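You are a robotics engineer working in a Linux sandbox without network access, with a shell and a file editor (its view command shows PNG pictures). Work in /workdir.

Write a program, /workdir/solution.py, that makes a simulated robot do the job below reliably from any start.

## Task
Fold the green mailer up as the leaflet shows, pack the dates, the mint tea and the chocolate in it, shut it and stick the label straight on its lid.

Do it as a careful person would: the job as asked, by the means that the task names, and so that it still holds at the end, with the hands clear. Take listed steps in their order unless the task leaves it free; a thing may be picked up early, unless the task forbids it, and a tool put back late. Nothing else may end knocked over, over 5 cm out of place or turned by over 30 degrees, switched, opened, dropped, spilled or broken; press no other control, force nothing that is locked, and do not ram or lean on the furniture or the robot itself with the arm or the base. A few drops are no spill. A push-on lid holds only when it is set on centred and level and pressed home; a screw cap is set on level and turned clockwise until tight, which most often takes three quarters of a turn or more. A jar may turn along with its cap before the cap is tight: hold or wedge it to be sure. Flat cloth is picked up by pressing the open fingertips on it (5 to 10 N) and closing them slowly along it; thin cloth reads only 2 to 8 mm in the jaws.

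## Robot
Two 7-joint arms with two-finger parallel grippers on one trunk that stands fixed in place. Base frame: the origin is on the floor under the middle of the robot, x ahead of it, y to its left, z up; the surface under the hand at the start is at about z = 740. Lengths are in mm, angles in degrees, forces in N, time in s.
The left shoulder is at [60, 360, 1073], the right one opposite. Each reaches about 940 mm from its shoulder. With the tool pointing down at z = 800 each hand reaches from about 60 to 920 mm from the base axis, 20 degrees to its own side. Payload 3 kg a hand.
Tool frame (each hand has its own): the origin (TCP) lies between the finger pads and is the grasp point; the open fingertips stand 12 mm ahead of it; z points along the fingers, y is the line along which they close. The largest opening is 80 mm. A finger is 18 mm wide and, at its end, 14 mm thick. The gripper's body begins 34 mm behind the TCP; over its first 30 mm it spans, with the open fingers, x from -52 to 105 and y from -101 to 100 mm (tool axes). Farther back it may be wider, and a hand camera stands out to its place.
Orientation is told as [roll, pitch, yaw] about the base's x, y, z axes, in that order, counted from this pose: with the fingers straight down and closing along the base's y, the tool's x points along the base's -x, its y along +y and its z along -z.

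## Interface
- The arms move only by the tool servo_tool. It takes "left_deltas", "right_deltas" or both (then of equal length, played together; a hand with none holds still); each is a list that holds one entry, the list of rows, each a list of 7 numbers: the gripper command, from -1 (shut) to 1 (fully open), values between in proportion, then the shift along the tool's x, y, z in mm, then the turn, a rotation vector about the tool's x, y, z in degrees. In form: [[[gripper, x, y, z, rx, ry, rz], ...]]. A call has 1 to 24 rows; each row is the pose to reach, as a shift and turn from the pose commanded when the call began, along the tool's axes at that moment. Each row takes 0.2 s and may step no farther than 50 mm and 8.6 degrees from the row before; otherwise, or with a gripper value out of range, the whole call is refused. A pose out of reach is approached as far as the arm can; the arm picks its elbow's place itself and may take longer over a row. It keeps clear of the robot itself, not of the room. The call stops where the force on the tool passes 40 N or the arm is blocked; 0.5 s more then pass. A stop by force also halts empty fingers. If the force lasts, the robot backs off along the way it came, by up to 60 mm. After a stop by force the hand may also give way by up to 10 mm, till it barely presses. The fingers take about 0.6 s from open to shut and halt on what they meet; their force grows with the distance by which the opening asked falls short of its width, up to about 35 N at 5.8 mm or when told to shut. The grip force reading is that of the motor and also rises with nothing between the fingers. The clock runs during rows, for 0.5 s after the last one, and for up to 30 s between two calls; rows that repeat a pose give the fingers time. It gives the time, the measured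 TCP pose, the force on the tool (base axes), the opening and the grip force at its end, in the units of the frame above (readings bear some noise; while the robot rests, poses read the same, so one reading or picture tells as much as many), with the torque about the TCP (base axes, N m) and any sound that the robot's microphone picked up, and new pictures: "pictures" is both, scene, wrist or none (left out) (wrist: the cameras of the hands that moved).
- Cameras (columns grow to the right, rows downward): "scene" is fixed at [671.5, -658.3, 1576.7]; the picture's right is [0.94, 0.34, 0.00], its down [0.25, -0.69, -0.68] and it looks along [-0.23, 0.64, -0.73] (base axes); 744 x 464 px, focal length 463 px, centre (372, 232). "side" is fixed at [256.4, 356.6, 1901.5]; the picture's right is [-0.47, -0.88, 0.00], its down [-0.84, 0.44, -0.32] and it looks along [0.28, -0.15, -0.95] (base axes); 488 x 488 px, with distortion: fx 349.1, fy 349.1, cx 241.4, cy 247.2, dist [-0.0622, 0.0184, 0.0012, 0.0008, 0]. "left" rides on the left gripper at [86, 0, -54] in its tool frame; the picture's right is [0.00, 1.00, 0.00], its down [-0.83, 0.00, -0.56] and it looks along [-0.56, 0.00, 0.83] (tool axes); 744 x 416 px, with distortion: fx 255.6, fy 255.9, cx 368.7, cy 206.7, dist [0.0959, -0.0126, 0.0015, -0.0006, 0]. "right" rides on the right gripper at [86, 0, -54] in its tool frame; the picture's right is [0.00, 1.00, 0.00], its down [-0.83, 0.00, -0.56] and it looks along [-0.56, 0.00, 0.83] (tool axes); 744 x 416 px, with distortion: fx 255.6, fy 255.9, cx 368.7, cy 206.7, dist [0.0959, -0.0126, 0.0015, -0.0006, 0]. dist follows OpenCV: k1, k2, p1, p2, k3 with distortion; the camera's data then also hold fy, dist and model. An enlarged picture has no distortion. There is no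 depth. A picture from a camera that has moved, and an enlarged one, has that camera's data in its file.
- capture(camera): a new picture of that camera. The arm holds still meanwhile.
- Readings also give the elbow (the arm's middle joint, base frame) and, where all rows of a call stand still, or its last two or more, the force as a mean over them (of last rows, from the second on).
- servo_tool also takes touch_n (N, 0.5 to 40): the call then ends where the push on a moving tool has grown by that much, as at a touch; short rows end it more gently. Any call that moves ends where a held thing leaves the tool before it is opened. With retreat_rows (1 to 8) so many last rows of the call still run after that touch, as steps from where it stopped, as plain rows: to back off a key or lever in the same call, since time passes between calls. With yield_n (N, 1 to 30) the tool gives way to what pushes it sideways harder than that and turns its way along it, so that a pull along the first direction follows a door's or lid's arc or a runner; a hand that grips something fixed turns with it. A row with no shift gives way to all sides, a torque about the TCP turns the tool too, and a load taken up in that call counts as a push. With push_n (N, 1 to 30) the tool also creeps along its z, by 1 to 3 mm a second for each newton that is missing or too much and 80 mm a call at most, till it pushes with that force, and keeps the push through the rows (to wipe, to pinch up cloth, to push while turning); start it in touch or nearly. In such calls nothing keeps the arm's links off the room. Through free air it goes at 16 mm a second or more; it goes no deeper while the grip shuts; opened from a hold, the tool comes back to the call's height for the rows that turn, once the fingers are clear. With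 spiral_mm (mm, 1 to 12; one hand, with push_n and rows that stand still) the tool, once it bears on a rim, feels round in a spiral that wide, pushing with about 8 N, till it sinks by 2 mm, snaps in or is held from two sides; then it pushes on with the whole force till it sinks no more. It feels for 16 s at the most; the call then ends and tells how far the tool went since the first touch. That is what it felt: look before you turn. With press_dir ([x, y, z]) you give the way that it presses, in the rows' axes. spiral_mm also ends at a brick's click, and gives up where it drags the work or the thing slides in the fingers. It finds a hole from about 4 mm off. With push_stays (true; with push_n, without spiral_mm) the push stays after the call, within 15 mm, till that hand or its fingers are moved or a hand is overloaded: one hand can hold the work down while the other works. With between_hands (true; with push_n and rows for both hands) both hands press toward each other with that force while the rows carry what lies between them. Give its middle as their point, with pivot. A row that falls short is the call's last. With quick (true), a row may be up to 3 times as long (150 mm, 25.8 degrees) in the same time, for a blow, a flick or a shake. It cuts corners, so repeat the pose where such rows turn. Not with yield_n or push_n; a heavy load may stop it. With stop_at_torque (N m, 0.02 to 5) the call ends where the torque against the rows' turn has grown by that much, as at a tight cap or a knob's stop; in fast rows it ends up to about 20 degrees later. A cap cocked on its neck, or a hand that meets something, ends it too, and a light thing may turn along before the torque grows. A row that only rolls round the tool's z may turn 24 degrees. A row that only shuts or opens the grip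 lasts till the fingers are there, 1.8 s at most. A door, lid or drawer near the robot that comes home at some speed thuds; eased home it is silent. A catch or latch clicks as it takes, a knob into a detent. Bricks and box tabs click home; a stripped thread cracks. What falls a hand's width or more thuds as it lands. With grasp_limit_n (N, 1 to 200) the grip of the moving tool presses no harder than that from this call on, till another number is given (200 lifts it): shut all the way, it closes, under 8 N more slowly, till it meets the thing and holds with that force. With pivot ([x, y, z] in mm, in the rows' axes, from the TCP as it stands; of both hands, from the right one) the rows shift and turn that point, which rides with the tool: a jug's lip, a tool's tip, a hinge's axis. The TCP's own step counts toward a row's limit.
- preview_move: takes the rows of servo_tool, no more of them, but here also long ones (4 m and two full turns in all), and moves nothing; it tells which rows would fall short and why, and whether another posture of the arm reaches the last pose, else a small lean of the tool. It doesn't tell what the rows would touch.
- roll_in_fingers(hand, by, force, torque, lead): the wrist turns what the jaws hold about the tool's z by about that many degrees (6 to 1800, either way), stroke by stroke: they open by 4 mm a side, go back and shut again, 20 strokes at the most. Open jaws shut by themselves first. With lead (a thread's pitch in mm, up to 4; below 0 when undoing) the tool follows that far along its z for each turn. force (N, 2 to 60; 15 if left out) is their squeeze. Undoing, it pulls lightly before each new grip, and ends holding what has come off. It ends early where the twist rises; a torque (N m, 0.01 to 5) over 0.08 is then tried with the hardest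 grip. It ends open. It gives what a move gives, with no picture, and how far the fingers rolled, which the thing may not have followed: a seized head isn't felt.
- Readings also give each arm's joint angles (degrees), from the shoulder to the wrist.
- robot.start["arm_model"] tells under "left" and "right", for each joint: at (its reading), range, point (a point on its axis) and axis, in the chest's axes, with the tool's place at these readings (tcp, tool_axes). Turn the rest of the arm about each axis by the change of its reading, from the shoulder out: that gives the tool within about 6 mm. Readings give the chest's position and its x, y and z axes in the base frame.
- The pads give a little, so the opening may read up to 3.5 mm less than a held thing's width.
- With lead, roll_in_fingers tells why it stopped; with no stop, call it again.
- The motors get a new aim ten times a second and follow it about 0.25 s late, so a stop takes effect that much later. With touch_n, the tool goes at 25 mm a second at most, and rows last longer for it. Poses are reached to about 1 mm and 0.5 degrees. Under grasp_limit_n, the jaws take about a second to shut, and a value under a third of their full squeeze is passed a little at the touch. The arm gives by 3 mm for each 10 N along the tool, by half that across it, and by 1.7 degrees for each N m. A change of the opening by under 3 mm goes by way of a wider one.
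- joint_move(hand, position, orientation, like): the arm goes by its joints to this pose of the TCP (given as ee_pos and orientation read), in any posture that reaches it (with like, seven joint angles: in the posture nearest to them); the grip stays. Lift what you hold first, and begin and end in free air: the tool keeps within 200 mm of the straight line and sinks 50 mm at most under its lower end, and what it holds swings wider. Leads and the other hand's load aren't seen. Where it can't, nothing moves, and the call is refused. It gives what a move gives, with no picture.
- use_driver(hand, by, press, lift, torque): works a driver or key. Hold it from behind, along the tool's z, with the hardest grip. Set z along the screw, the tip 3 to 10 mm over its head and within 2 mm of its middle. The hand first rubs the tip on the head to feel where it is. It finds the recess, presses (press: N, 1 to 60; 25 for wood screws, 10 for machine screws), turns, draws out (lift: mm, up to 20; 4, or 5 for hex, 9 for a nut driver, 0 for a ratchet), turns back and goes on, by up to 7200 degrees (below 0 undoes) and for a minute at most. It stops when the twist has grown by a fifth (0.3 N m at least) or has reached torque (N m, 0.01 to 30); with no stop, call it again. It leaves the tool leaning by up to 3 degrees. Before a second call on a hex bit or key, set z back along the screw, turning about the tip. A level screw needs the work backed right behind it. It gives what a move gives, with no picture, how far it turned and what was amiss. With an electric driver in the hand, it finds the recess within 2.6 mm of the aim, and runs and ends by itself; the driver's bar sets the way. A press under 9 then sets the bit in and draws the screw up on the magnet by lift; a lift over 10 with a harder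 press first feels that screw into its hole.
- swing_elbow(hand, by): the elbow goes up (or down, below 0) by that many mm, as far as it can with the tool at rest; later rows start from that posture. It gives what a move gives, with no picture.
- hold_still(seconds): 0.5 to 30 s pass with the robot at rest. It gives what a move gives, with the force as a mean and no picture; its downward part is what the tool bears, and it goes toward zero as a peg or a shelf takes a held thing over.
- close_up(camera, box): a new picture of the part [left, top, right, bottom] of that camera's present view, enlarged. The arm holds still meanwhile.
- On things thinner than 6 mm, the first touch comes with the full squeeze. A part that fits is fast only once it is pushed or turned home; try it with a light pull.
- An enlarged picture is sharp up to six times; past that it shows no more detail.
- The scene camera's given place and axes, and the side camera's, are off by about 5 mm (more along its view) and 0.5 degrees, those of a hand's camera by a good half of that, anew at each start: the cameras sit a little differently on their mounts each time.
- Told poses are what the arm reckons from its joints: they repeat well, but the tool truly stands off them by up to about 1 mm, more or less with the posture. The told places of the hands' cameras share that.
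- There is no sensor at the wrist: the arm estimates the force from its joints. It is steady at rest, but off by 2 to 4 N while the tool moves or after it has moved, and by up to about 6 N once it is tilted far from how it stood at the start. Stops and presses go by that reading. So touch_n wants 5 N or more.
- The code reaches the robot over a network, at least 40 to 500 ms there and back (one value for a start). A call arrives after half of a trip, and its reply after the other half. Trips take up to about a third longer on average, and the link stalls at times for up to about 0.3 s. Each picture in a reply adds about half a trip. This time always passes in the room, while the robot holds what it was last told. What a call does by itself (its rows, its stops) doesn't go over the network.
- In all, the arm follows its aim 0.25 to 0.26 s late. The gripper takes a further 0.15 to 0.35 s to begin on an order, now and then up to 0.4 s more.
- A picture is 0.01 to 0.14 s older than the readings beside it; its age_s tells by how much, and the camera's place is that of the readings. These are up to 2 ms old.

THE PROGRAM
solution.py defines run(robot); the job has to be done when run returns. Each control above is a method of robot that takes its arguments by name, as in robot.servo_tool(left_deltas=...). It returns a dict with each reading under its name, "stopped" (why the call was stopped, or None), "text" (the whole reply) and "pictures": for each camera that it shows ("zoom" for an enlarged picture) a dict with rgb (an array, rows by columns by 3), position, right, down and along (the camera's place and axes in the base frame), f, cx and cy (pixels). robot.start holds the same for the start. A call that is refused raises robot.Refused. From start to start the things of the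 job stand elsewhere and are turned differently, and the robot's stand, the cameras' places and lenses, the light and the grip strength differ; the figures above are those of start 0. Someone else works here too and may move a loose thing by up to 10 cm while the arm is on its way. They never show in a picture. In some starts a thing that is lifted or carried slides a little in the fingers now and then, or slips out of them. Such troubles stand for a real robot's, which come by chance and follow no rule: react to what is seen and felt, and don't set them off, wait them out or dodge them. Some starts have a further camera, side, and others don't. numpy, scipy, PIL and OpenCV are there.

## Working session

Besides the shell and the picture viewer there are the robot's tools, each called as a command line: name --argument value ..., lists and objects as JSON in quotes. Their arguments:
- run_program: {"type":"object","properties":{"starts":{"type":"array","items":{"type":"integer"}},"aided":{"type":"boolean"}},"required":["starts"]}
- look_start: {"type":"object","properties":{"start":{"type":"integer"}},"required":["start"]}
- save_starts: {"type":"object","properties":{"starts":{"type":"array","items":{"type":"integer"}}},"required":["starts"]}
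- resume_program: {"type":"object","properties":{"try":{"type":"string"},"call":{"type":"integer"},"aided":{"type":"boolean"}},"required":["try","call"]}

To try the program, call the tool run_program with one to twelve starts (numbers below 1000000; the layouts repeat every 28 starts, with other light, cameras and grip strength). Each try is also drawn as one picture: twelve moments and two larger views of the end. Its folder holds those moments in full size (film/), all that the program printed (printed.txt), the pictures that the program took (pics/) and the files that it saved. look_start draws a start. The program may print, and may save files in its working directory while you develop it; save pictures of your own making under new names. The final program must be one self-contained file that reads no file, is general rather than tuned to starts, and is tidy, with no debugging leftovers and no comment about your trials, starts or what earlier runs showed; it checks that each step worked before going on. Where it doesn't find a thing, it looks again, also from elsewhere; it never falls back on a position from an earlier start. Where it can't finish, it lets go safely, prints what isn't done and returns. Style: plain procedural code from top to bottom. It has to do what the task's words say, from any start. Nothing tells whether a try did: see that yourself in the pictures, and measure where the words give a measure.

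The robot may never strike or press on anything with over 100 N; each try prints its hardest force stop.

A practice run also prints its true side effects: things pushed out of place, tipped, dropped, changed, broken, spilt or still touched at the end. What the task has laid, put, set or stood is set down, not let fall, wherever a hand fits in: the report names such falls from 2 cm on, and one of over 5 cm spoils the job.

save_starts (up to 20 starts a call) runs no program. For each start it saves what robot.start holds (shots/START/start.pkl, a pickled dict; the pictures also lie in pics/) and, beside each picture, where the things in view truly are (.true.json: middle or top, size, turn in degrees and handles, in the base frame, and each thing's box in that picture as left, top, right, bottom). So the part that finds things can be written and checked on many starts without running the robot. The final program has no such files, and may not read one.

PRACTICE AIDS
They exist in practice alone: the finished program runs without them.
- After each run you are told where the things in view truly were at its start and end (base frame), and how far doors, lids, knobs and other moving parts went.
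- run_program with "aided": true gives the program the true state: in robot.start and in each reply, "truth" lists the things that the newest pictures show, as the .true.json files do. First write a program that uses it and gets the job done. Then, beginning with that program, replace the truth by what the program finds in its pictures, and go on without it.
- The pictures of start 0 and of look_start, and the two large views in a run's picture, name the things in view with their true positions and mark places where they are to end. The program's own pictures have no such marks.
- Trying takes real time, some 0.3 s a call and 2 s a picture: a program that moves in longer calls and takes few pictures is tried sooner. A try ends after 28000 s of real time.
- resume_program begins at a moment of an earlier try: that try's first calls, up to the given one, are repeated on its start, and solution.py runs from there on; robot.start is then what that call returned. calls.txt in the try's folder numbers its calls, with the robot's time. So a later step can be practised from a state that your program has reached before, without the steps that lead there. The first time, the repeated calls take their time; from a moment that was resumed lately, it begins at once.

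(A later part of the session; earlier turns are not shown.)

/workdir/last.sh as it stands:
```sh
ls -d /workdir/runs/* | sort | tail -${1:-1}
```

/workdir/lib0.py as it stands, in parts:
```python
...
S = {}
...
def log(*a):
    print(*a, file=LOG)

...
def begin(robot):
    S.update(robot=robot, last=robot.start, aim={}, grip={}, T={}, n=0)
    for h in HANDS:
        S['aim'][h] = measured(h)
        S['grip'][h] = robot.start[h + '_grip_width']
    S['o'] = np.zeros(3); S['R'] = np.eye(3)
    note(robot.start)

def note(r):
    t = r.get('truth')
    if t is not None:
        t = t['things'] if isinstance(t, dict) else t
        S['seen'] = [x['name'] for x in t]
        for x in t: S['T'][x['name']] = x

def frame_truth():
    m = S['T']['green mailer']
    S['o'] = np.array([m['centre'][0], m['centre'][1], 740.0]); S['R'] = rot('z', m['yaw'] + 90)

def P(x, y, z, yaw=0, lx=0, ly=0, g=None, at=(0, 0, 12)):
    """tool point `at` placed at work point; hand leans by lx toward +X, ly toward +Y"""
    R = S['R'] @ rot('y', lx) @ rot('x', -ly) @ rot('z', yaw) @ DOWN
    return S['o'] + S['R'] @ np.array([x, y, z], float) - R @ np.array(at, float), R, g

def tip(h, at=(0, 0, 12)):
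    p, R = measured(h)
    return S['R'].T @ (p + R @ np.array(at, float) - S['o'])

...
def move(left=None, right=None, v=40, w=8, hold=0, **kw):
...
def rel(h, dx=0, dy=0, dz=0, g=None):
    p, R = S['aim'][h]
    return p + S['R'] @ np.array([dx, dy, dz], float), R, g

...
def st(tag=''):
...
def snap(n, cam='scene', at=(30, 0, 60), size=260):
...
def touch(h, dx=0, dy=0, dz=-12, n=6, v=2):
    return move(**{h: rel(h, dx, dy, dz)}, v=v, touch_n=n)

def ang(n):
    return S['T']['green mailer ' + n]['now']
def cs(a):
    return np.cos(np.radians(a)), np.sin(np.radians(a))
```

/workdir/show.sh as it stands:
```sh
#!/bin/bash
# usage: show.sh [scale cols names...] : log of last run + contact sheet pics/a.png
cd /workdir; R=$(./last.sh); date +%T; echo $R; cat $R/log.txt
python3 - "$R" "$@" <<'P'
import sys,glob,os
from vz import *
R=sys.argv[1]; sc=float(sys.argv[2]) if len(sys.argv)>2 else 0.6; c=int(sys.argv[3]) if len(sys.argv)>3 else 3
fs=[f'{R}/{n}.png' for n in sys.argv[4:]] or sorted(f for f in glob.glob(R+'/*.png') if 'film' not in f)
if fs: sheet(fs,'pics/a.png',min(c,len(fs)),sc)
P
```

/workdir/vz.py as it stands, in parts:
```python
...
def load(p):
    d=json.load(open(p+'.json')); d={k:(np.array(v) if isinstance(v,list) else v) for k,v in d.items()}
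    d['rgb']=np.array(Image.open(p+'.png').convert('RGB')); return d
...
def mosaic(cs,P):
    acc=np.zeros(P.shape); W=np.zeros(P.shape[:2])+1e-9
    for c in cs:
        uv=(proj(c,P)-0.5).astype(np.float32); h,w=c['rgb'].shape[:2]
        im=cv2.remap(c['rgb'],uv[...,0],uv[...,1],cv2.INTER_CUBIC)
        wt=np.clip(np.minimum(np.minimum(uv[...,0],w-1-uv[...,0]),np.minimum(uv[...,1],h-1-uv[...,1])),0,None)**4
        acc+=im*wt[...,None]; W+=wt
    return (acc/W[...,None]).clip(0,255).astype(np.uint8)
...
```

```bash
cd /workdir; ./show.sh
```

```text
11:21:28
/workdir/runs/008_start4
[3] table t=6 L[-0.0,159.8,9.1] F[0,-1,-1] g60 R[-144.8,0.2,0.7] F[-2,0,0] g0 box[0,0,1] y-110 t0 
[5] card t=8 L[-0.6,159.9,4.8] F[-1,0,0] g60 R[-144.0,-0.1,3.6] F[-2,-1,-1] g0 box[1,0,1] y-110 t0 
[6] press t=10 L[-0.6,159.8,4.4] F[-2,1,15] g60 R[-144.1,-0.3,3.8] F[-2,0,-1] g0 box[1,0,2] y-110 t0 
[9] outer 2 t=14 L[-0.6,159.8,4.4] F[-1,0,16] g60 R[-137.4,-0.5,1.1] F[-1,3,-2] g0 box[1,0,2] y-110 t0 
[10]   10 t=15 L[-0.6,159.8,4.4] F[-2,0,16] g60 R[-136.1,-0.4,13.0] F[-2,3,-2] g0 box[1,0,2] y-110 t0 
[11]   off t=16 L[-0.6,159.8,4.4] F[-1,0,16] g60 R[-145.6,0.1,14.8] F[-2,2,-2] g0 box[1,0,2] y-110 t0 
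[14] outer 5 t=20 L[-0.5,159.9,4.4] F[-1,-1,16] g60 R[-134.2,-0.2,1.0] F[-3,1,-2] g0 box[1,0,2] y-110 t0 
[15]   10 t=22 L[-0.5,159.9,4.4] F[-1,-1,15] g60 R[-133.4,0.0,12.8] F[-2,1,-2] g0 box[1,0,2] y-110 t0 
[16]   off t=23 L[-0.5,159.9,4.4] F[0,-1,14] g60 R[-145.1,-0.4,14.8] F[-2,0,-2] g0 box[1,0,2] y-110 t0 
[19] pad 2 t=27 L[-0.5,159.9,4.4] F[-1,-1,15] g60 R[-83.7,-0.7,5.0] F[-2,0,-2] g80 box[1,0,2] y-110 t0 
[20]   10 t=28 L[-0.5,159.9,4.4] F[-1,0,16] g60 R[-82.4,-0.7,17.3] F[-2,1,-3] g80 box[1,0,2] y-110 t0 
[21]   off t=29 L[-0.5,159.9,4.4] F[-2,0,16] g60 R[-91.3,-0.2,17.8] F[-2,1,-3] g80 box[1,0,2] y-110 t0 
[24] pad 5 t=33 L[-0.5,159.9,4.4] F[-1,-1,15] g60 R[-80.7,-0.3,4.5] F[-3,1,-2] g80 box[1,0,2] y-110 t0 
[25]   10 t=35 L[-0.4,159.8,4.4] F[-1,-1,15] g60 R[-79.8,-0.7,16.6] F[-2,1,-2] g80 box[1,0,2] y-110 t0 
[26]   off t=36 L[-0.4,159.8,4.4] F[-1,-2,14] g60 R[-90.4,-0.9,17.6] F[-2,1,0] g80 box[1,0,2] y-110 t0 
[29] xside 2 t=42 L[-0.4,159.9,4.4] F[-2,-1,14] g60 R[-132.0,-0.1,0.9] F[-6,1,-2] g0 box[1,0,2] y-110 t0 
[30]   10 t=43 L[-0.2,159.8,4.5] F[-2,-1,15] g60 R[-130.8,-0.4,12.4] F[-5,0,-3] g0 box[2,1,6] y-110 t2 FW=6 LBE=2 LFE=1 LLW=2 LOW=2
[31]   off t=44 L[-0.2,159.8,4.4] F[-1,-1,14] g60 R[-138.6,-0.2,15.2] F[-2,-1,-2] g0 box[2,1,2] y-110 t0 LBE=1 LFE=1 LLW=1
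[34] xside 5 t=48 L[0.3,160.1,4.2] F[0,-1,15] g60 R[-129.9,-1.1,0.6] F[-7,-3,-2] g0 box[3,1,2] y-109 t0 LBE=1 LFE=1 LLW=1
[35]   10 t=50 L[0.4,160.1,4.2] F[0,-2,15] g60 R[-128.6,-1.2,11.5] F[-6,-1,-5] g0 box[4,0,5] y-109 t2 FW=6 LBE=2 LFE=1 LLW=2 LOW=2
[36]   off t=51 L[0.4,160.1,4.2] F[1,-2,14] g60 R[-138.3,-0.5,14.5] F[-1,0,-3] g0 box[4,0,2] y-109 t0 LBE=1 LFE=1 LLW=1
[40] a20 t=56 L[0.5,160.0,4.2] F[0,-2,14] g60 R[-126.7,-0.8,24.9] F[-3,1,-1] g0 box[4,0,2] y-109 t0 LBE=1 LFE=1 LLW=1
[41] a40 t=58 L[0.4,160.0,4.2] F[0,-1,14] g60 R[-115.2,-0.5,46.9] F[-3,-1,-2] g0 box[4,0,2] y-109 t0 LBE=1 LFE=1 LLW=1
   ! 42 right hand out of reach, approached as far as the arm can: row 1 (row 1: the arm would meet the other arm; short by 6.0 mm and 0.0 degrees)
[42] a60 t=58 L[0.4,160.0,4.2] F[0,-2,15] g60 R[-115.3,-0.5,46.7] F[-3,-1,-1] g0 box[4,0,2] y-109 t0 LBE=1 LFE=1 LLW=1
```

```bash
cd /workdir; cat > exp/e3.py <<'E'
def run(robot):
    begin(robot); frame_truth()
    L=dict(yaw=-180,lx=15)
    move(left=P(110,50,60,g=80,**L), right=P(-145,-20,60,0,g=0),v=50,w=8.5)
    move(left=P(110,50,9,**L), right=P(-140,-20,5,0))
    touch('right'); st('table')
    z0=tip('right')[2]+0.3
    move(right=P(-140,-20,z0,0))
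    touch('left'); st('card')
    move(left=rel('left',dx=-2,dz=-8),v=2,hold=2); st('press')
    kw=dict(yaw=0,g=0,at=(-9,0,12)); r=71.5
    move(right=P(-51.3-r,-20,z0,**kw),hold=2,v=2); st('pre')
    for aa in ((2,5,10),(15,20),(25,30),(35,40),(45,50),(55,60)):
        move(right=[P(-51.3-r*cs(a)[0],-20,z0+r*cs(a)[1],**kw) for a in aa],v=7); st(f'a{aa[-1]}')
    if ang('front wall')<20: return
    move(right=P(-150,-30,72,0),v=15); st(f'rel')
    move(right=P(-150,-30,8,0))
    move(right=[P(-115,-30,8,0),P(-95,-30,35,0)],v=8); st()
    for a in (75,90,105,120,135):
        z=35
        move(right=P(-51.3-1.5-9-(z/np.tan(np.radians(a))),-50,z),v=12); st(f'a{a}')
        move(right=P(-125,-50,z),v=20); st(f'rel')
    move(right=P(-125,-50,z),hold=22); st(f'wait')
    snap('s2')
E
cat lib0.py exp/e3.py > solution.py
```

```text
(no output)
```

run_program --starts '[4]' --aided true

```text
start 4: the program ran to its end; ended at 16 s after 13 calls; force stops 0; side effects: none; picture: runs/009_start4/film.png
truly, at the start (base frame, mm): green mailer middle [580.0, -25.0, 741.0], turned -110.0 degrees; dates middle [539.0, 414.0, 757.0], turned 74.0 degrees; green mailer inside top [584.0, -26.0, 743.0], turned -110.0 degrees; mint tea middle [621.0, 391.0, 757.0], turned 74.0 degrees; chocolate middle [702.0, 367.0, 757.0], turned 74.0 degrees; label middle [573.0, -372.0, 815.0], turned -103.0 degrees; green mailer right back ear middle [619.0, -170.0, 741.0], turned to 0.0 degrees (shut 90.0, open 0.0); green mailer right lid wing middle [702.0, -196.0, 741.0], turned to 0.0 degrees (shut 90.0, open 0.0); green mailer back wall middle [663.0, -55.0, 741.0], turned to -0.0 degrees (shut 90.0, open 0.0); green mailer right outer wall middle [532.0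, -156.0, 741.0], turned to -0.0 degrees (shut 90.0, open 0.0); green mailer lid middle [744.0, -85.0, 741.0], turned to -0.0 degrees (shut 90.0, open 0.0); green mailer right wall top middle [518.0, -193.0, 741.0], turned to 0.0 degrees (shut 90.0, open 0.0); green mailer right inner wall middle [505.0, -230.0, 741.0], turned to 0.0 degrees (shut 90.0, open 0.0); green mailer tuck flap middle [822.0, -114.0, 741.0], turned to -0.0 degrees (shut 90.0, open 0.0); green mailer right front ear middle [457.0, -110.0, 741.0], turned to -0.0 degrees (shut 90.0, open 0.0); beige work board middle [621.0, 391.0, 744.0], turned 74.0 degrees
truly, at the end (base frame, mm): green mailer middle [580.0, -25.0, 741.0], turned -110.0 degrees; dates middle [539.0, 414.0, 757.0], turned 74.0 degrees; green mailer inside top [584.0, -26.0, 743.0], turned -110.0 degrees; mint tea middle [621.0, 391.0, 757.0], turned 74.0 degrees; chocolate middle [702.0, 367.0, 757.0], turned 74.0 degrees; label middle [573.0, -372.0, 815.0], turned -103.0 degrees; green mailer left outer wall middle [629.0, 107.0, 741.0], turned to -0.0 degrees (shut 90.0, open 0.0); green mailer left wall top middle [643.0, 144.0, 741.0], turned to 0.0 degrees (shut 90.0, open 0.0); green mailer left back ear middle [704.0, 61.0, 741.0], turned to 0.0 degrees (shut 90.0, open 0.0); green mailer left inner wall middle [656.0, 181.0, 741.0], turned to 0.0 degrees (shut 90.0, open 0.0); green mailer left front ear middle [542.0, 120.0, 741.0], turned to -0.0 degrees (shut 90.0, open 0.0); green mailer front wall middle [498.0, 6.0, 741.0], turned to -0.0 degrees (shut 90.0, open 0.0); green mailer right front ear middle [457.0, -110.0, 741.0], turned to -0.0 degrees (shut 90.0, open 0.0); green mailer right outer wall middle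 [532.0, -156.0, 741.0], turned to -0.0 degrees (shut 90.0, open 0.0); green mailer left lid wing middle [784.0, 27.0, 741.0], turned to 0.0 degrees (shut 90.0, open 0.0); green mailer back wall middle [663.0, -55.0, 741.0], turned to -0.0 degrees (shut 90.0, open 0.0)
truly, parts that move: green mailer right back ear turns from 90 (shut) to 0 (open) degrees: 0 at the start, 0 to 0 on the way, 0 at the end; green mailer right lid wing turns from 90 (shut) to 0 (open) degrees: 0 at the start, 0 to 0 on the way, 0 at the end; green mailer back wall turns from 90 (shut) to 0 (open) degrees: -0 at the start, -0 to -0 on the way, -0 at the end; green mailer right outer wall turns from 90 (shut) to 0 (open) degrees: -0 at the start, -0 to -0 on the way, -0 at the end; green mailer lid turns from 90 (shut) to 0 (open) degrees: -0 at the start, -0 to -0 on the way, -0 at the end; green mailer right wall top turns from 90 (shut) to 0 (open) degrees: 0 at the start, 0 to 0 on the way, 0 at the end; green mailer right inner wall turns from 90 (shut) to 0 (open) degrees: 0 at the start, 0 to 0 on the way, 0 at the end; green mailer tuck flap turns from 90 (shut) to 0 (open) degrees: -0 at the start, -0 to -0 on the way, -0 at the end
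```

```bash
cd /workdir; ./show.sh
```

```text
11:22:51
/workdir/runs/009_start4
   ! 1 left hand out of reach, approached as far as the arm can: row 12 (row 12: the arm would meet the other arm; short by 13.0 mm and 5.0 degrees) | right hand out of reach, approached as far as the arm ca
   ! 2 left hand out of reach, approached as far as the arm can: row 1 (row 1: the arm would meet the other arm; short by 25.0 mm and 0.0 degrees)
[3] table t=6 L[13.0,145.8,157.3] F[-1,-1,-1] g80 R[-46.2,-49.2,101.5] F[-2,2,0] g0 box[0,0,1] y-110 t0 
   ! 4 right hand out of reach, approached as far as the arm can: row 3 (row 3: the arm would meet the other arm; short by 24.0 mm and 0.0 degrees)
   ! 5 left hand out of reach, approached as far as the arm can: row 2 (row 2: the arm would meet the other arm; short by 4.0 mm and 0.0 degrees)
[5] card t=9 L[12.9,145.8,157.4] F[-1,0,0] g80 R[-45.8,-49.3,185.6] F[-1,0,-2] g0 box[0,0,1] y-110 t0 
   ! 6 left hand out of reach, approached as far as the arm can: row 3 (row 3: the arm would meet the other arm; short by 3.0 mm and 0.0 degrees)
[6] press t=10 L[13.0,145.7,156.3] F[-1,0,-1] g80 R[-45.7,-49.3,185.6] F[-1,0,-2] g0 box[0,0,1] y-110 t0 
   ! 7 right hand out of reach, approached as far as the arm can: row 3 (row 3: the arm would meet the other arm; short by 5.0 mm and 0.0 degrees)
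[7] pre t=11 L[13.1,145.7,156.4] F[-1,1,0] g80 R[-45.8,-49.3,185.7] F[-1,1,-2] g0 box[0,0,1] y-110 t0 
   ! 8 right hand out of reach, approached as far as the arm can: row 2 (row 2: the arm would meet the other arm; short by 6.0 mm and 0.0 degrees)
[8] a10 t=12 L[13.1,145.7,156.4] F[-1,0,0] g80 R[-45.8,-49.3,185.7] F[-1,1,-2] g0 box[0,0,1] y-110 t0 
   ! 9 right hand out of reach, approached as far as the arm can: row 1 (row 1: the arm would meet the other arm; short by 6.0 mm and 0.0 degrees)
[9] a20 t=13 L[13.1,145.7,156.4] F[-1,0,0] g80 R[-45.8,-49.3,185.7] F[-1,1,-2] g0 box[0,0,1] y-110 t0 
   ! 10 right hand out of reach, approached as far as the arm can: row 1 (row 1: the arm would meet the other arm; short by 6.0 mm and 0.0 degrees)
[10] a30 t=14 L[13.1,145.7,156.4] F[-1,0,0] g80 R[-45.8,-49.3,185.7] F[-1,1,-2] g0 box[0,0,1] y-110 t0 
   ! 11 right hand out of reach, approached as far as the arm can: row 1 (row 1: the arm would meet the other arm; short by 6.0 mm and 0.0 degrees)
[11] a40 t=14 L[13.1,145.7,156.4] F[-1,0,0] g80 R[-45.8,-49.3,185.7] F[-1,1,-2] g0 box[0,0,1] y-110 t0 
   ! 12 right hand out of reach, approached as far as the arm can: row 1 (row 1: the arm would meet the other arm; short by 6.0 mm and 0.0 degrees)
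[12] a50 t=15 L[13.1,145.7,156.4] F[-1,0,0] g80 R[-45.8,-49.3,185.7] F[-1,1,-2] g0 box[0,0,1] y-110 t0 
   ! 13 right hand out of reach, approached as far as the arm can: row 1 (row 1: the arm would meet the other arm; short by 6.0 mm and 0.0 degrees)
[13] a60 t=16 L[13.1,145.7,156.4] F[-1,0,0] g80 R[-45.8,-49.3,185.7] F[-1,1,-2] g0 box[0,0,1] y-110 t0 
```

```bash
cd /workdir; python3 - <<'E'
s=open('lib0.py').read()
s=s.replace("def note(r):\n","TR = open('trace.jsonl', 'w', buffering=1)\ndef note(r):\n    if 'left_ee_pos' in r: print(json.dumps(dict(n=S['n'], **{k: v for k, v in r.items() if k not in ('pictures', 'arm_model', 'text')}), default=lambda a: np.asarray(a).tolist()), file=TR)\n")
open('lib0.py','w').write(s)
s=open('exp/e3.py').read()
s=s.replace("    move(left=P(110,50,60,g=80,**L), right=P(-145,-20,60,0,g=0),v=50,w=8.5)\n","    move(left=[P(50,250,200,-100),P(50,220,200,g=80,**L),P(110,50,60,g=80,**L)], right=[P(-145,-120,160,0,g=0)]*2+[P(-145,-20,60,0,g=0)],v=50,w=8.5)\n").replace("L=dict(yaw=-180,lx=15)","L=dict(yaw=-180,lx=18)")
s=s.replace("def run(robot):","def crease(robot):")
s+='''
def run(robot):
    crease(robot)
    move(left=rel('left',dz=150),right=rel('right',dz=150))
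    S['o']=np.array([520,0,740.]); S['R']=np.eye(3)
    out=open('prev.jsonl','w',buffering=1)
    def rows(h,ps):
        p0,R0=S['aim'][h]
        return [[[-1]+(R0.T@(p-p0)).tolist()+Rot.from_matrix(R0.T@R).as_rotvec(degrees=True).tolist() for p,R,g in ps]]
    move(left=P(0,200,200,-180),right=P(0,-300,200,90),v=50,w=8.5)
    for Lk in (dict(yaw=-180),dict(yaw=-180,ly=25),dict(yaw=-90),dict(yaw=-90,ly=25),dict(yaw=0),dict(yaw=0,ly=25)):
        move(left=P(0,60,150,g=0,**Lk),v=50,w=8.5)
        for Rk in (dict(yaw=0),dict(yaw=90),dict(yaw=90,ly=-25),dict(yaw=180),dict(yaw=0,ly=-25),dict(yaw=180,ly=-25)):
            for x in (-120,0,120):
                r=robot.preview_move(right_deltas=rows('right',[P(x,-300,150,**Rk),P(x,150,150,**Rk)]))
                print(json.dumps(dict(L=Lk,R=Rk,x=x,ql=S['last']['left_joint angles'],qr=S['last']['right_joint angles'],r={k:v for k,v in r.items() if k not in('pictures','truth')})),file=out)
'''
open('exp/e3.py','w').write(s)
E
cat lib0.py exp/e3.py > solution.py
```

```text
(no output)
```

run_program --starts '[4]' --aided true

```text
start 4: the program ran to its end; ended at 42 s after 130 calls; force stops 0; side effects: none; picture: runs/010_start4/film.png
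truly, at the start (base frame, mm): green mailer middle [580.0, -25.0, 741.0], turned -110.0 degrees; dates middle [539.0, 414.0, 757.0], turned 74.0 degrees; green mailer inside top [584.0, -26.0, 743.0], turned -110.0 degrees; mint tea middle [621.0, 391.0, 757.0], turned 74.0 degrees; chocolate middle [702.0, 367.0, 757.0], turned 74.0 degrees; label middle [573.0, -372.0, 815.0], turned -103.0 degrees; green mailer right back ear middle [619.0, -170.0, 741.0], turned to 0.0 degrees (shut 90.0, open 0.0); green mailer right lid wing middle [702.0, -196.0, 741.0], turned to 0.0 degrees (shut 90.0, open 0.0); green mailer back wall middle [663.0, -55.0, 741.0], turned to -0.0 degrees (shut 90.0, open 0.0); green mailer right outer wall middle [532.0, -156.0, 741.0], turned to -0.0 degrees (shut 90.0, open 0.0); green mailer lid middle [744.0, -85.0, 741.0], turned to -0.0 degrees (shut 90.0, open 0.0); green mailer right wall top middle [518.0, -193.0, 741.0], turned to 0.0 degrees (shut 90.0, open 0.0); green mailer right inner wall middle [505.0, -230.0, 741.0], turned to 0.0 degrees (shut 90.0, open 0.0); green mailer tuck flap middle [822.0, -114.0, 741.0], turned to -0.0 degrees (shut 90.0, open 0.0); green mailer right front ear middle [457.0, -110.0, 741.0], turned to -0.0 degrees (shut 90.0, open 0.0); beige work board middle [621.0, 391.0, 744.0], turned 74.0 degrees
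truly, at the end (base frame, mm): green mailer middle [581.0, -25.0, 742.0], turned -110.0 degrees; dates middle [539.0, 414.0, 757.0], turned 74.0 degrees; green mailer inside top [585.0, -27.0, 743.0], turned -110.0 degrees; mint tea middle [621.0, 391.0, 757.0], turned 74.0 degrees; chocolate middle [702.0, 367.0, 757.0], turned 74.0 degrees; label middle [573.0, -372.0, 815.0], turned -103.0 degrees; green mailer left front ear middle [542.0, 120.0, 742.0], turned to 0.0 degrees (shut 90.0, open 0.0); green mailer right inner wall middle [506.0, -231.0, 742.0], turned to -0.0 degrees (shut 90.0, open 0.0); green mailer front wall middle [499.0, 5.0, 742.0], turned to 0.1 degrees (shut 90.0, open 0.0); green mailer right wall top middle [519.0, -194.0, 742.0], turned to -0.0 degrees (shut 90.0, open 0.0); green mailer left outer wall middle [629.0, 106.0, 742.0], turned to 0.0 degrees (shut 90.0, open 0.0); label feeder middle [620.0, -383.0, 777.0], turned -103.0 degrees; green mailer right outer wall middle [533.0, -157.0, 742.0], turned to 0.0 degrees (shut 90.0, open 0.0); green mailer left wall top middle [643.0, 144.0, 742.0], turned to -0.0 degrees (shut 90.0, open 0.0); green mailer left inner wall middle [656.0, 180.0, 742.0], turned to -0.0 degrees (shut 90.0, open 0.0); green mailer right back ear middle [620.0, -170.0, 742.0], turned to 0.0 degrees (shut 90.0, open 0.0)
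truly, parts that move: green mailer right back ear turns from 90 (shut) to 0 (open) degrees: 0 at the start, 0 to 0 on the way, 0 at the end; green mailer right lid wing turns from 90 (shut) to 0 (open) degrees: 0 at the start, 0 to 0 on the way, 0 at the end; green mailer back wall turns from 90 (shut) to 0 (open) degrees: -0 at the start, -0 to -0 on the way, -0 at the end; green mailer right outer wall turns from 90 (shut) to 0 (open) degrees: -0 at the start, -0 to -0 on the way, 0 at the end; green mailer lid turns from 90 (shut) to 0 (open) degrees: -0 at the start, -0 to -0 on the way, 0 at the end; green mailer right wall top turns from 90 (shut) to 0 (open) degrees: 0 at the start, 0 to 0 on the way, -0 at the end; green mailer right inner wall turns from 90 (shut) to 0 (open) degrees: 0 at the start, 0 to 0 on the way, -0 at the end; green mailer tuck flap turns from 90 (shut) to 0 (open) degrees: -0 at the start, -0 to -0 on the way, -0 at the end
```

```bash
cd /workdir; ./show.sh; head -3 $(./last.sh)/prev.jsonl
```

```text
11:25:59
/workdir/runs/010_start4
   ! 2 left hand out of reach, approached as far as the arm can: row 6 (row 6: the arm is stretched; short by 16.0 mm and 0.0 degrees)
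[4] table t=10 L[103.2,61.3,19.3] F[0,0,0] g80 R[-140.3,-19.9,0.6] F[-3,1,-1] g0 box[0,0,1] y-110 t0 
[6] card t=13 L[101.9,61.5,7.5] F[-1,-2,-1] g80 R[-140.2,-19.8,0.6] F[-2,2,-2] g0 box[0,0,1] y-110 t0 
[7] press t=15 L[101.9,61.8,5.6] F[-5,-1,10] g80 R[-140.5,-19.8,0.7] F[-2,2,-3] g0 box[1,0,2] y-110 t0 
[8] pre t=17 L[102.4,61.7,5.6] F[-4,-2,10] g80 R[-132.7,-20.6,0.7] F[-5,2,-2] g0 box[1,0,2] y-110 t0 
[9] a10 t=18 L[102.7,61.8,5.5] F[-2,-2,10] g80 R[-131.0,-20.4,13.4] F[-3,1,-1] g0 box[1,0,2] y-110 t0 
   ! 10 right hand out of reach, approached as far as the arm can: row 2 (row 2: the arm would meet the other arm; short by 6.0 mm and 0.0 degrees)
[10] a20 t=19 L[102.7,61.9,5.5] F[-1,-1,10] g80 R[-129.2,-20.2,19.2] F[-3,0,-1] g0 box[1,0,2] y-110 t0 
   ! 11 right hand out of reach, approached as far as the arm can: row 1 (row 1: the arm would meet the other arm; short by 6.0 mm and 0.0 degrees)
[11] a30 t=20 L[102.7,61.9,5.5] F[-1,-1,10] g80 R[-129.2,-20.2,19.2] F[-2,0,-1] g0 box[1,0,2] y-110 t0 
   ! 12 right hand out of reach, approached as far as the arm can: row 1 (row 1: the arm would meet the other arm; short by 6.0 mm and 0.0 degrees)
[12] a40 t=21 L[102.7,61.9,5.5] F[-1,-1,10] g80 R[-129.2,-20.2,19.2] F[-3,0,-1] g0 box[1,0,2] y-110 t0 
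   ! 13 right hand out of reach, approached as far as the arm can: row 1 (row 1: the arm would meet the other arm; short by 6.0 mm and 0.0 degrees)
[13] a50 t=21 L[102.7,61.9,5.5] F[-1,-1,10] g80 R[-129.2,-20.2,19.2] F[-2,0,-1] g0 box[1,0,2] y-110 t0 
   ! 14 right hand out of reach, approached as far as the arm can: row 1 (row 1: the arm would meet the other arm; short by 6.0 mm and 0.0 degrees)
[14] a60 t=22 L[102.7,61.9,5.5] F[-1,-1,9] g80 R[-129.2,-20.1,19.2] F[-2,0,-1] g0 box[1,0,2] y-110 t0 
{"L": {"yaw": -180}, "R": {"yaw": 0}, "x": -120, "ql": [21.3, 12.0, 10.8, 129.5, -3.6, 38.3, -145.0], "qr": [5.7, -2.8, 3.7, 149.8, 0.8, 33.0, -81.2], "r": {"stopped": null, "text": "right hand would fall short: row 2 (row 2: the arm would meet the other arm; short by 191.0 mm and 0.0 degrees; no clear posture reaches the last pose from here; it does with the tool turned by [11.0, -11.0, 0.0] degrees about the base axes)", "right hand would fall short": "row 2 (row 2: the arm would meet the other arm; short by 191.0 mm and 0.0 degrees; no clear posture reaches the last pose from here; it does with the tool turned by [11.0, -11.0, 0.0] degrees about the base axes)"}}
{"L": {"yaw": -180}, "R": {"yaw": 0}, "x": 0, "ql": [21.3, 12.0, 10.8, 129.5, -3.6, 38.3, -145.0], "qr": [5.7, -2.8, 3.7, 149.8, 0.8, 33.0, -81.2], "r": {"stopped": null, "text": "right hand would fall short: row 2 (row 2: the arm would meet the other arm; short by 226.0 mm and 0.0 degrees; no clear posture reaches the last pose from here; it does with the tool turned by [0.0, -30.0, 0.0] degrees about the base axes)", "right hand would fall short": "row 2 (row 2: the arm would meet the other arm; short by 226.0 mm and 0.0 degrees; no clear posture reaches the last pose from here; it does with the tool turned by [0.0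, -30.0, 0.0] degrees about the base axes)"}}
{"L": {"yaw": -180}, "R": {"yaw": 0}, "x": 120, "ql": [21.3, 12.0, 10.8, 129.5, -3.6, 38.3, -145.0], "qr": [5.7, -2.8, 3.7, 149.8, 0.8, 33.0, -81.2], "r": {"stopped": null, "text": "right hand would fall short: row 2 (row 2: the arm would meet the other arm; short by 184.0 mm and 0.0 degrees; no clear posture reaches the last pose from here)", "right hand would fall short": "row 2 (row 2: the arm would meet the other arm; short by 184.0 mm and 0.0 degrees; no clear posture reaches the last pose from here)"}}
```

```bash
cd /workdir; python3 - <<'E'
import json,re
rows=[json.loads(l) for l in open('runs/010_start4/prev.jsonl')]
for i in range(0,len(rows),18):
    print('L',rows[i]['L'],rows[i]['ql'])
    s=''
    for j in range(i,i+18,3):
        s+=f"  {tuple(rows[j]['R'].values())}:"
        for r in rows[j:j+3]:
            m=re.search(r'\(row (\d): ([^;]*); short by ([\d.]+)',r['r']['text'])
            s+=' '+(f"{60-(150-float(m[3])):.0f}"+('' if 'other arm' in m[2] and m[1]=='2' else '?') if m else 'ok')
    print(s)
for l in open('runs/010_start4/trace.jsonl'):
    d=json.loads(l)
    if d['n'] in (0,2,10): print(d['n'],d['left_ee_pos'],d['left_joint angles'],d['left_elbow'],d['right_ee_pos'],d['right_joint angles'],d['right_elbow'])
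E
```

```text
L {'yaw': -180} [21.3, 12.0, 10.8, 129.5, -3.6, 38.3, -145.0]
  (0,): 101 136 94  (90,): 103 136 92  (90, -25): -7 59 26  (180,): 103 136 86  (0, -25): -7 60 40  (180, -25): -9 66 14
L {'yaw': -180, 'ly': 25} [6.8, 10.5, 22.6, 135.9, 41.9, 27.5, -188.0]
  (0,): 54 99 33  (90,): 53 99 33  (90, -25): -84 20 -14  (180,): 53 99 33  (0, -25): -84 20 -14  (180, -25): -82 21 -23
L {'yaw': -90} [30.0, 11.8, 2.0, 129.5, -0.5, 38.4, -57.4]
  (0,): 106 90 80  (90,): 108 90 79  (90, -25): -2 6 -3  (180,): 108 90 80  (0, -25): -2 6 -2  (180, -25): -4 6 -1
L {'yaw': -90, 'ly': 25} [17.0, 9.8, 12.5, 135.7, 44.4, 28.5, -99.1]
  (0,): 51 69 30  (90,): 51 69 30  (90, -25): ok -41 -50  (180,): 51 69 29  (0, -25): ok -41 -55  (180, -25): ok -41 -51
L {'yaw': 0} [42.6, 12.0, -10.5, 129.4, 3.1, 38.5, 30.0]
  (0,): 111 141 89  (90,): 111 141 88  (90, -25): 0 68 34  (180,): 111 141 84  (0, -25): 0 69 47  (180, -25): 0 79 20
L {'yaw': 0, 'ly': 25} [29.9, 9.8, -0.5, 135.1, 47.5, 30.4, -11.3]
  (0,): 46 101 40  (90,): 46 101 40  (90, -25): ok 26 -15  (180,): 46 101 40  (0, -25): ok 26 -15  (180, -25): ok 25 -23
0 [553.0, 291.2, 1056.3] [4.5, -7.5, 3.4, 129.5, 0.5, 57.9, 7.6] [99.7, 352.0, 1397.1] [642.7, -147.9, 1015.7] [15.2, 15.3, 5.1, 106.8, -1.6, 57.9, 21.0] [215.0, -310.0, 1356.1]
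2 [702.7, -5.4, 820.5] [23.6, 80.9, 22.7, 22.5, -19.0, 95.7, -167.9] [344.1, 201.1, 1048.0] [436.4, 5.9, 811.9] [31.4, 23.6, 11.6, 131.7, -10.7, 25.5, 71.5] [222.0, -241.2, 1330.0]
10 [701.0, -3.2, 757.0] [27.1, 82.5, 6.0, 27.4, -3.3, 87.2, -170.4] [344.9, 205.0, 1033.1] [451.7, 0.2, 771.2] [30.3, 30.4, 10.6, 128.7, -14.4, 21.9, 73.1] [251.1, -230.9, 1303.9]
```

```bash
cd /workdir
cat > exp/e4.py <<'E'
def run(robot):
    begin(robot); frame_truth()
    L=dict(yaw=-180,ly=15)
    Y=-75
    move(left=[P(30,280,200,-100),P(20,220,200,g=80,**L),P(25,75,60,g=0,**L)], right=[P(-145,-160,160,0,g=0)]*2+[P(-145,Y,60,0,g=0)],v=50,w=8.5)
    move(left=P(25,75,12,**L), right=P(-140,Y,5,0))
    touch('right'); st('table')
    z0=tip('right')[2]+0.3
    move(right=P(-140,Y,z0,0))
    touch('left'); st('card')
    move(left=rel('left',dx=-2,dy=1,dz=-10),v=2,hold=2); st('press')
    kw=dict(yaw=0,g=0,at=(-9,0,12)); r=70.5
    move(right=P(-51.3-r,Y,z0,**kw),hold=2,v=2); st('pre')
    for aa in ((2,5,10),(15,20),(25,30),(35,40),(45,50),(55,60)):
        move(right=[P(-51.3-(r-a/15)*cs(a)[0],Y,z0+r*cs(a)[1],**kw) for a in aa],v=7); st(f'a{aa[-1]}')
    if ang('front wall')<20:
        move(left=rel('left',dz=30),right=P(-150,Y,40))
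        frame_truth()
        L=dict(yaw=-180,ly=0)
        move(left=P(25,100,9,g=80,**L), right=P(-140,Y,5,0))
        move(right=P(-140,Y,z0,0),v=2)
        touch('left'); st('card')
        move(left=rel('left',dx=-2,dy=1,dz=-10),v=2,hold=2); st('press')
        move(right=P(-51.3-r,Y,z0,**kw),hold=2,v=2); st('pre')
        for aa in ((2,5,10),(15,20),(25,30),(35,40),(45,50),(55,60)):
            move(right=[P(-51.3-(r-a/15)*cs(a)[0],Y,z0+r*cs(a)[1],**kw) for a in aa],v=7); st(f'a{aa[-1]}')
    if ang('front wall')<20: return
    move(right=P(-150,Y,72,0),v=15); st(f'rel')
    move(right=P(-150,Y,8,0))
    move(right=[P(-115,Y,8,0),P(-95,Y,35,0)],v=8); st()
    for a in (75,90,105,120,135):
        z=35
        move(right=P(-51.3-1.5-9-(z/np.tan(np.radians(a))),-90,z,ly=-20),v=12); st(f'a{a}')
        move(right=P(-125,-90,z,ly=-20),v=20); st(f'rel')
    move(right=P(-125,-90,z),hold=20); st(f'wait')
    snap('s2')
E
cat lib0.py exp/e4.py > solution.py
```

```text
(no output)
```

run_program --starts '[4]' --aided true

```text
start 4: the program ran to its end; ended at 38 s after 26 calls; force stops 0; side effects: parcel is still touched; parcel left side is still touched; picture: runs/011_start4/film.png
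truly, at the start (base frame, mm): green mailer middle [580.0, -25.0, 741.0], turned -110.0 degrees; dates middle [539.0, 414.0, 757.0], turned 74.0 degrees; green mailer inside top [584.0, -26.0, 743.0], turned -110.0 degrees; mint tea middle [621.0, 391.0, 757.0], turned 74.0 degrees; chocolate middle [702.0, 367.0, 757.0], turned 74.0 degrees; label middle [573.0, -372.0, 815.0], turned -103.0 degrees; green mailer right back ear middle [619.0, -170.0, 741.0], turned to 0.0 degrees (shut 90.0, open 0.0); green mailer right lid wing middle [702.0, -196.0, 741.0], turned to 0.0 degrees (shut 90.0, open 0.0); green mailer back wall middle [663.0, -55.0, 741.0], turned to -0.0 degrees (shut 90.0, open 0.0); green mailer right outer wall middle [532.0, -156.0, 741.0], turned to -0.0 degrees (shut 90.0, open 0.0); green mailer lid middle [744.0, -85.0, 741.0], turned to -0.0 degrees (shut 90.0, open 0.0); green mailer right wall top middle [518.0, -193.0, 741.0], turned to 0.0 degrees (shut 90.0, open 0.0); green mailer right inner wall middle [505.0, -230.0, 741.0], turned to 0.0 degrees (shut 90.0, open 0.0); green mailer tuck flap middle [822.0, -114.0, 741.0], turned to -0.0 degrees (shut 90.0, open 0.0); green mailer right front ear middle [457.0, -110.0, 741.0], turned to -0.0 degrees (shut 90.0, open 0.0); beige work board middle [621.0, 391.0, 744.0], turned 74.0 degrees
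truly, at the end (base frame, mm): green mailer middle [583.0, -25.0, 741.0], turned -109.0 degrees; dates middle [539.0, 414.0, 757.0], turned 74.0 degrees; green mailer inside top [587.0, -26.0, 743.0], turned -109.0 degrees; mint tea middle [621.0, 391.0, 757.0], turned 74.0 degrees; chocolate middle [702.0, 367.0, 757.0], turned 74.0 degrees; label middle [573.0, -372.0, 815.0], turned -103.0 degrees; green mailer left outer wall middle [628.0, 108.0, 741.0], turned to -0.0 degrees (shut 90.0, open 0.0); green mailer left back ear middle [704.0, 64.0, 742.0], turned to 0.0 degrees (shut 90.0, open 0.0); green mailer right front ear middle [462.0, -113.0, 742.0], turned to -0.0 degrees (shut 90.0, open 0.0); green mailer left wall top middle [641.0, 146.0, 741.0], turned to 0.2 degrees (shut 90.0, open 0.0); green mailer front wall middle [500.0, 3.0, 742.0], turned to 1.1 degrees (shut 90.0, open 0.0); green mailer left front ear middle [541.0, 119.0, 742.0], turned to 0.0 degrees (shut 90.0, open 0.0); green mailer back wall middle [667.0, -53.0, 741.0], turned to 0.0 degrees (shut 90.0, open 0.0); green mailer left inner wall middle [653.0, 182.0, 742.0], turned to 0.0 degrees (shut 90.0, open 0.0); green mailer right outer wall middle [538.0, -157.0, 742.0], turned to 0.0 degrees (shut 90.0, open 0.0); green mailer left lid wing middle [786.0, 32.0, 742.0], turned to 0.0 degrees (shut 90.0, open 0.0)
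truly, parts that move: green mailer right back ear turns from 90 (shut) to 0 (open) degrees: 0 at the start, 0 to 0 on the way, 0 at the end; green mailer right lid wing turns from 90 (shut) to 0 (open) degrees: 0 at the start, 0 to 0 on the way, 0 at the end; green mailer back wall turns from 90 (shut) to 0 (open) degrees: -0 at the start, -0 to -0 on the way, 0 at the end; green mailer right outer wall turns from 90 (shut) to 0 (open) degrees: -0 at the start, -0 to 0.1 on the way, 0 at the end; green mailer lid turns from 90 (shut) to 0 (open) degrees: -0 at the start, -0 to -0 on the way, -0 at the end; green mailer right wall top turns from 90 (shut) to 0 (open) degrees: 0 at the start, 0 to 0 on the way, 0 at the end; green mailer right inner wall turns from 90 (shut) to 0 (open) degrees: 0 at the start, 0 to 0 on the way, 0 at the end; green mailer tuck flap turns from 90 (shut) to 0 (open) degrees: -0 at the start, -0 to -0 on the way, -0 at the end
```

```bash
cd /workdir; ./show.sh
```

```text
11:27:52
/workdir/runs/011_start4
[4] table t=10 L[25.3,74.5,12.4] F[-1,-1,-1] g0 R[-140.3,-75.2,-6.9] F[-2,2,-1] g0 box[0,0,1] y-110 t0 
[6] card t=12 L[25.8,74.7,6.7] F[-1,-1,3] g0 R[-140.3,-75.2,-6.8] F[-2,2,-2] g0 box[0,0,1] y-110 t0 
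[7] press t=14 L[25.3,75.1,4.8] F[-2,-3,18] g0 R[-140.6,-75.3,-6.6] F[-2,2,-2] g0 box[0,0,1] y-110 t0 
[8] pre t=16 L[25.3,75.1,4.8] F[-1,-3,17] g0 R[-134.9,-75.5,-7.2] F[-11,2,-1] g0 box[0,0,1] y-110 t0 
[9] a10 t=17 L[25.3,75.1,4.9] F[-2,-3,17] g0 R[-134.3,-77.4,0.3] F[-13,3,-12] g0 box[0,0,1] y-110 t0 
[10] a20 t=18 L[25.7,75.5,4.9] F[0,-1,16] g0 R[-126.0,-75.9,16.9] F[-4,1,-2] g0 box[2,1,1] y-109 t0 
[11] a30 t=19 L[25.7,75.5,4.9] F[0,-2,16] g0 R[-119.9,-75.3,28.1] F[-3,-1,-2] g0 box[2,1,1] y-109 t0 
[12] a40 t=20 L[25.8,75.5,5.0] F[0,-1,16] g0 R[-113.2,-75.2,38.7] F[-3,0,-4] g0 box[2,1,1] y-109 t0 
[13] a50 t=21 L[25.8,75.6,5.0] F[-1,-2,16] g0 R[-104.0,-74.9,47.6] F[-3,0,-2] g0 box[2,1,1] y-109 t0 
[14] a60 t=22 L[25.8,75.6,5.0] F[-1,-1,16] g0 R[-94.5,-75.4,54.4] F[-2,1,-2] g0 box[2,1,1] y-109 t0 
[18] card t=28 L[24.8,100.1,3.3] F[-2,0,0] g80 R[-140.0,-75.2,-7.4] F[-2,-1,-3] g0 box[0,0,1] y-109 t0 
[19] press t=30 L[24.5,100.2,2.9] F[-5,0,19] g80 R[-140.3,-75.3,-7.2] F[-2,-1,-3] g0 box[0,0,1] y-109 t0 
[20] pre t=32 L[24.5,100.2,2.9] F[-4,0,18] g80 R[-136.3,-75.4,-7.4] F[-16,-3,0] g0 box[0,0,1] y-109 t0 
[21] a10 t=33 L[24.5,100.2,2.9] F[-4,0,18] g80 R[-135.5,-77.3,-0.6] F[-14,1,-12] g0 box[0,0,1] y-109 t0 
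[22] a20 t=34 L[25.4,100.6,3.0] F[-2,-1,18] g80 R[-126.1,-75.7,16.7] F[-1,2,-3] g0 box[2,0,1] y-109 t0 FW=1
[23] a30 t=35 L[25.4,100.6,3.0] F[-3,-1,18] g80 R[-120.2,-75.8,27.8] F[0,1,-1] g0 box[2,0,1] y-109 t0 FW=1
[24] a40 t=36 L[25.4,100.6,3.0] F[-3,-1,18] g80 R[-112.4,-75.6,37.8] F[-2,0,-1] g0 box[2,0,1] y-109 t0 FW=1
   ! 25 right hand out of reach, approached as far as the arm can: row 2 (row 2: the arm would meet the other arm; short by 6.0 mm and 0.0 degrees)
[25] a50 t=37 L[25.4,100.6,3.0] F[-3,-1,19] g80 R[-108.4,-75.2,42.8] F[-2,2,-1] g0 box[2,0,1] y-109 t0 FW=1
   ! 26 right hand out of reach, approached as far as the arm can: row 1 (row 1: the arm would meet the other arm; short by 6.0 mm and 0.0 degrees)
[26] a60 t=38 L[25.4,100.6,3.0] F[-3,-1,19] g80 R[-108.4,-75.3,42.6] F[-2,1,-1] g0 box[2,0,1] y-109 t0 FW=1
```

```bash
cd /workdir; python3 - <<'E'
from vz import *
x,y=np.meshgrid(np.arange(1150,150,-5.),np.arange(750,-750,-5.),indexing='ij')
P=np.stack([x,y,0*x+740],-1)
ims=[]
for s in range(28):
    st=[]
    for c in ('scene','side'):
        st.append(mosaic([load(f'shots/{s}/pics/000_{c}')],P))
    sat=[cv2.blur((a.max(2).astype(float)-a.min(2)),(5,5)) for a in st]
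    im=np.where((sat[0]+8>sat[1])[...,None]&(st[0].sum(2)>0)[...,None],st[0],st[1]).copy()
    for xx in (300,400,800): cv2.line(im,(0,(1150-xx)//5),(300,(1150-xx)//5),(0,0,255),1)
    cv2.putText(im,str(s),(270,15),0,0.5,(255,0,0),2)
    ims.append(im)
ims+=[ims[0]*0]*2
Image.fromarray(np.vstack([np.hstack(ims[i:i+5]) for i in range(0,30,5)])).save('pics/a.png')
E
```

```text
(no output)
```

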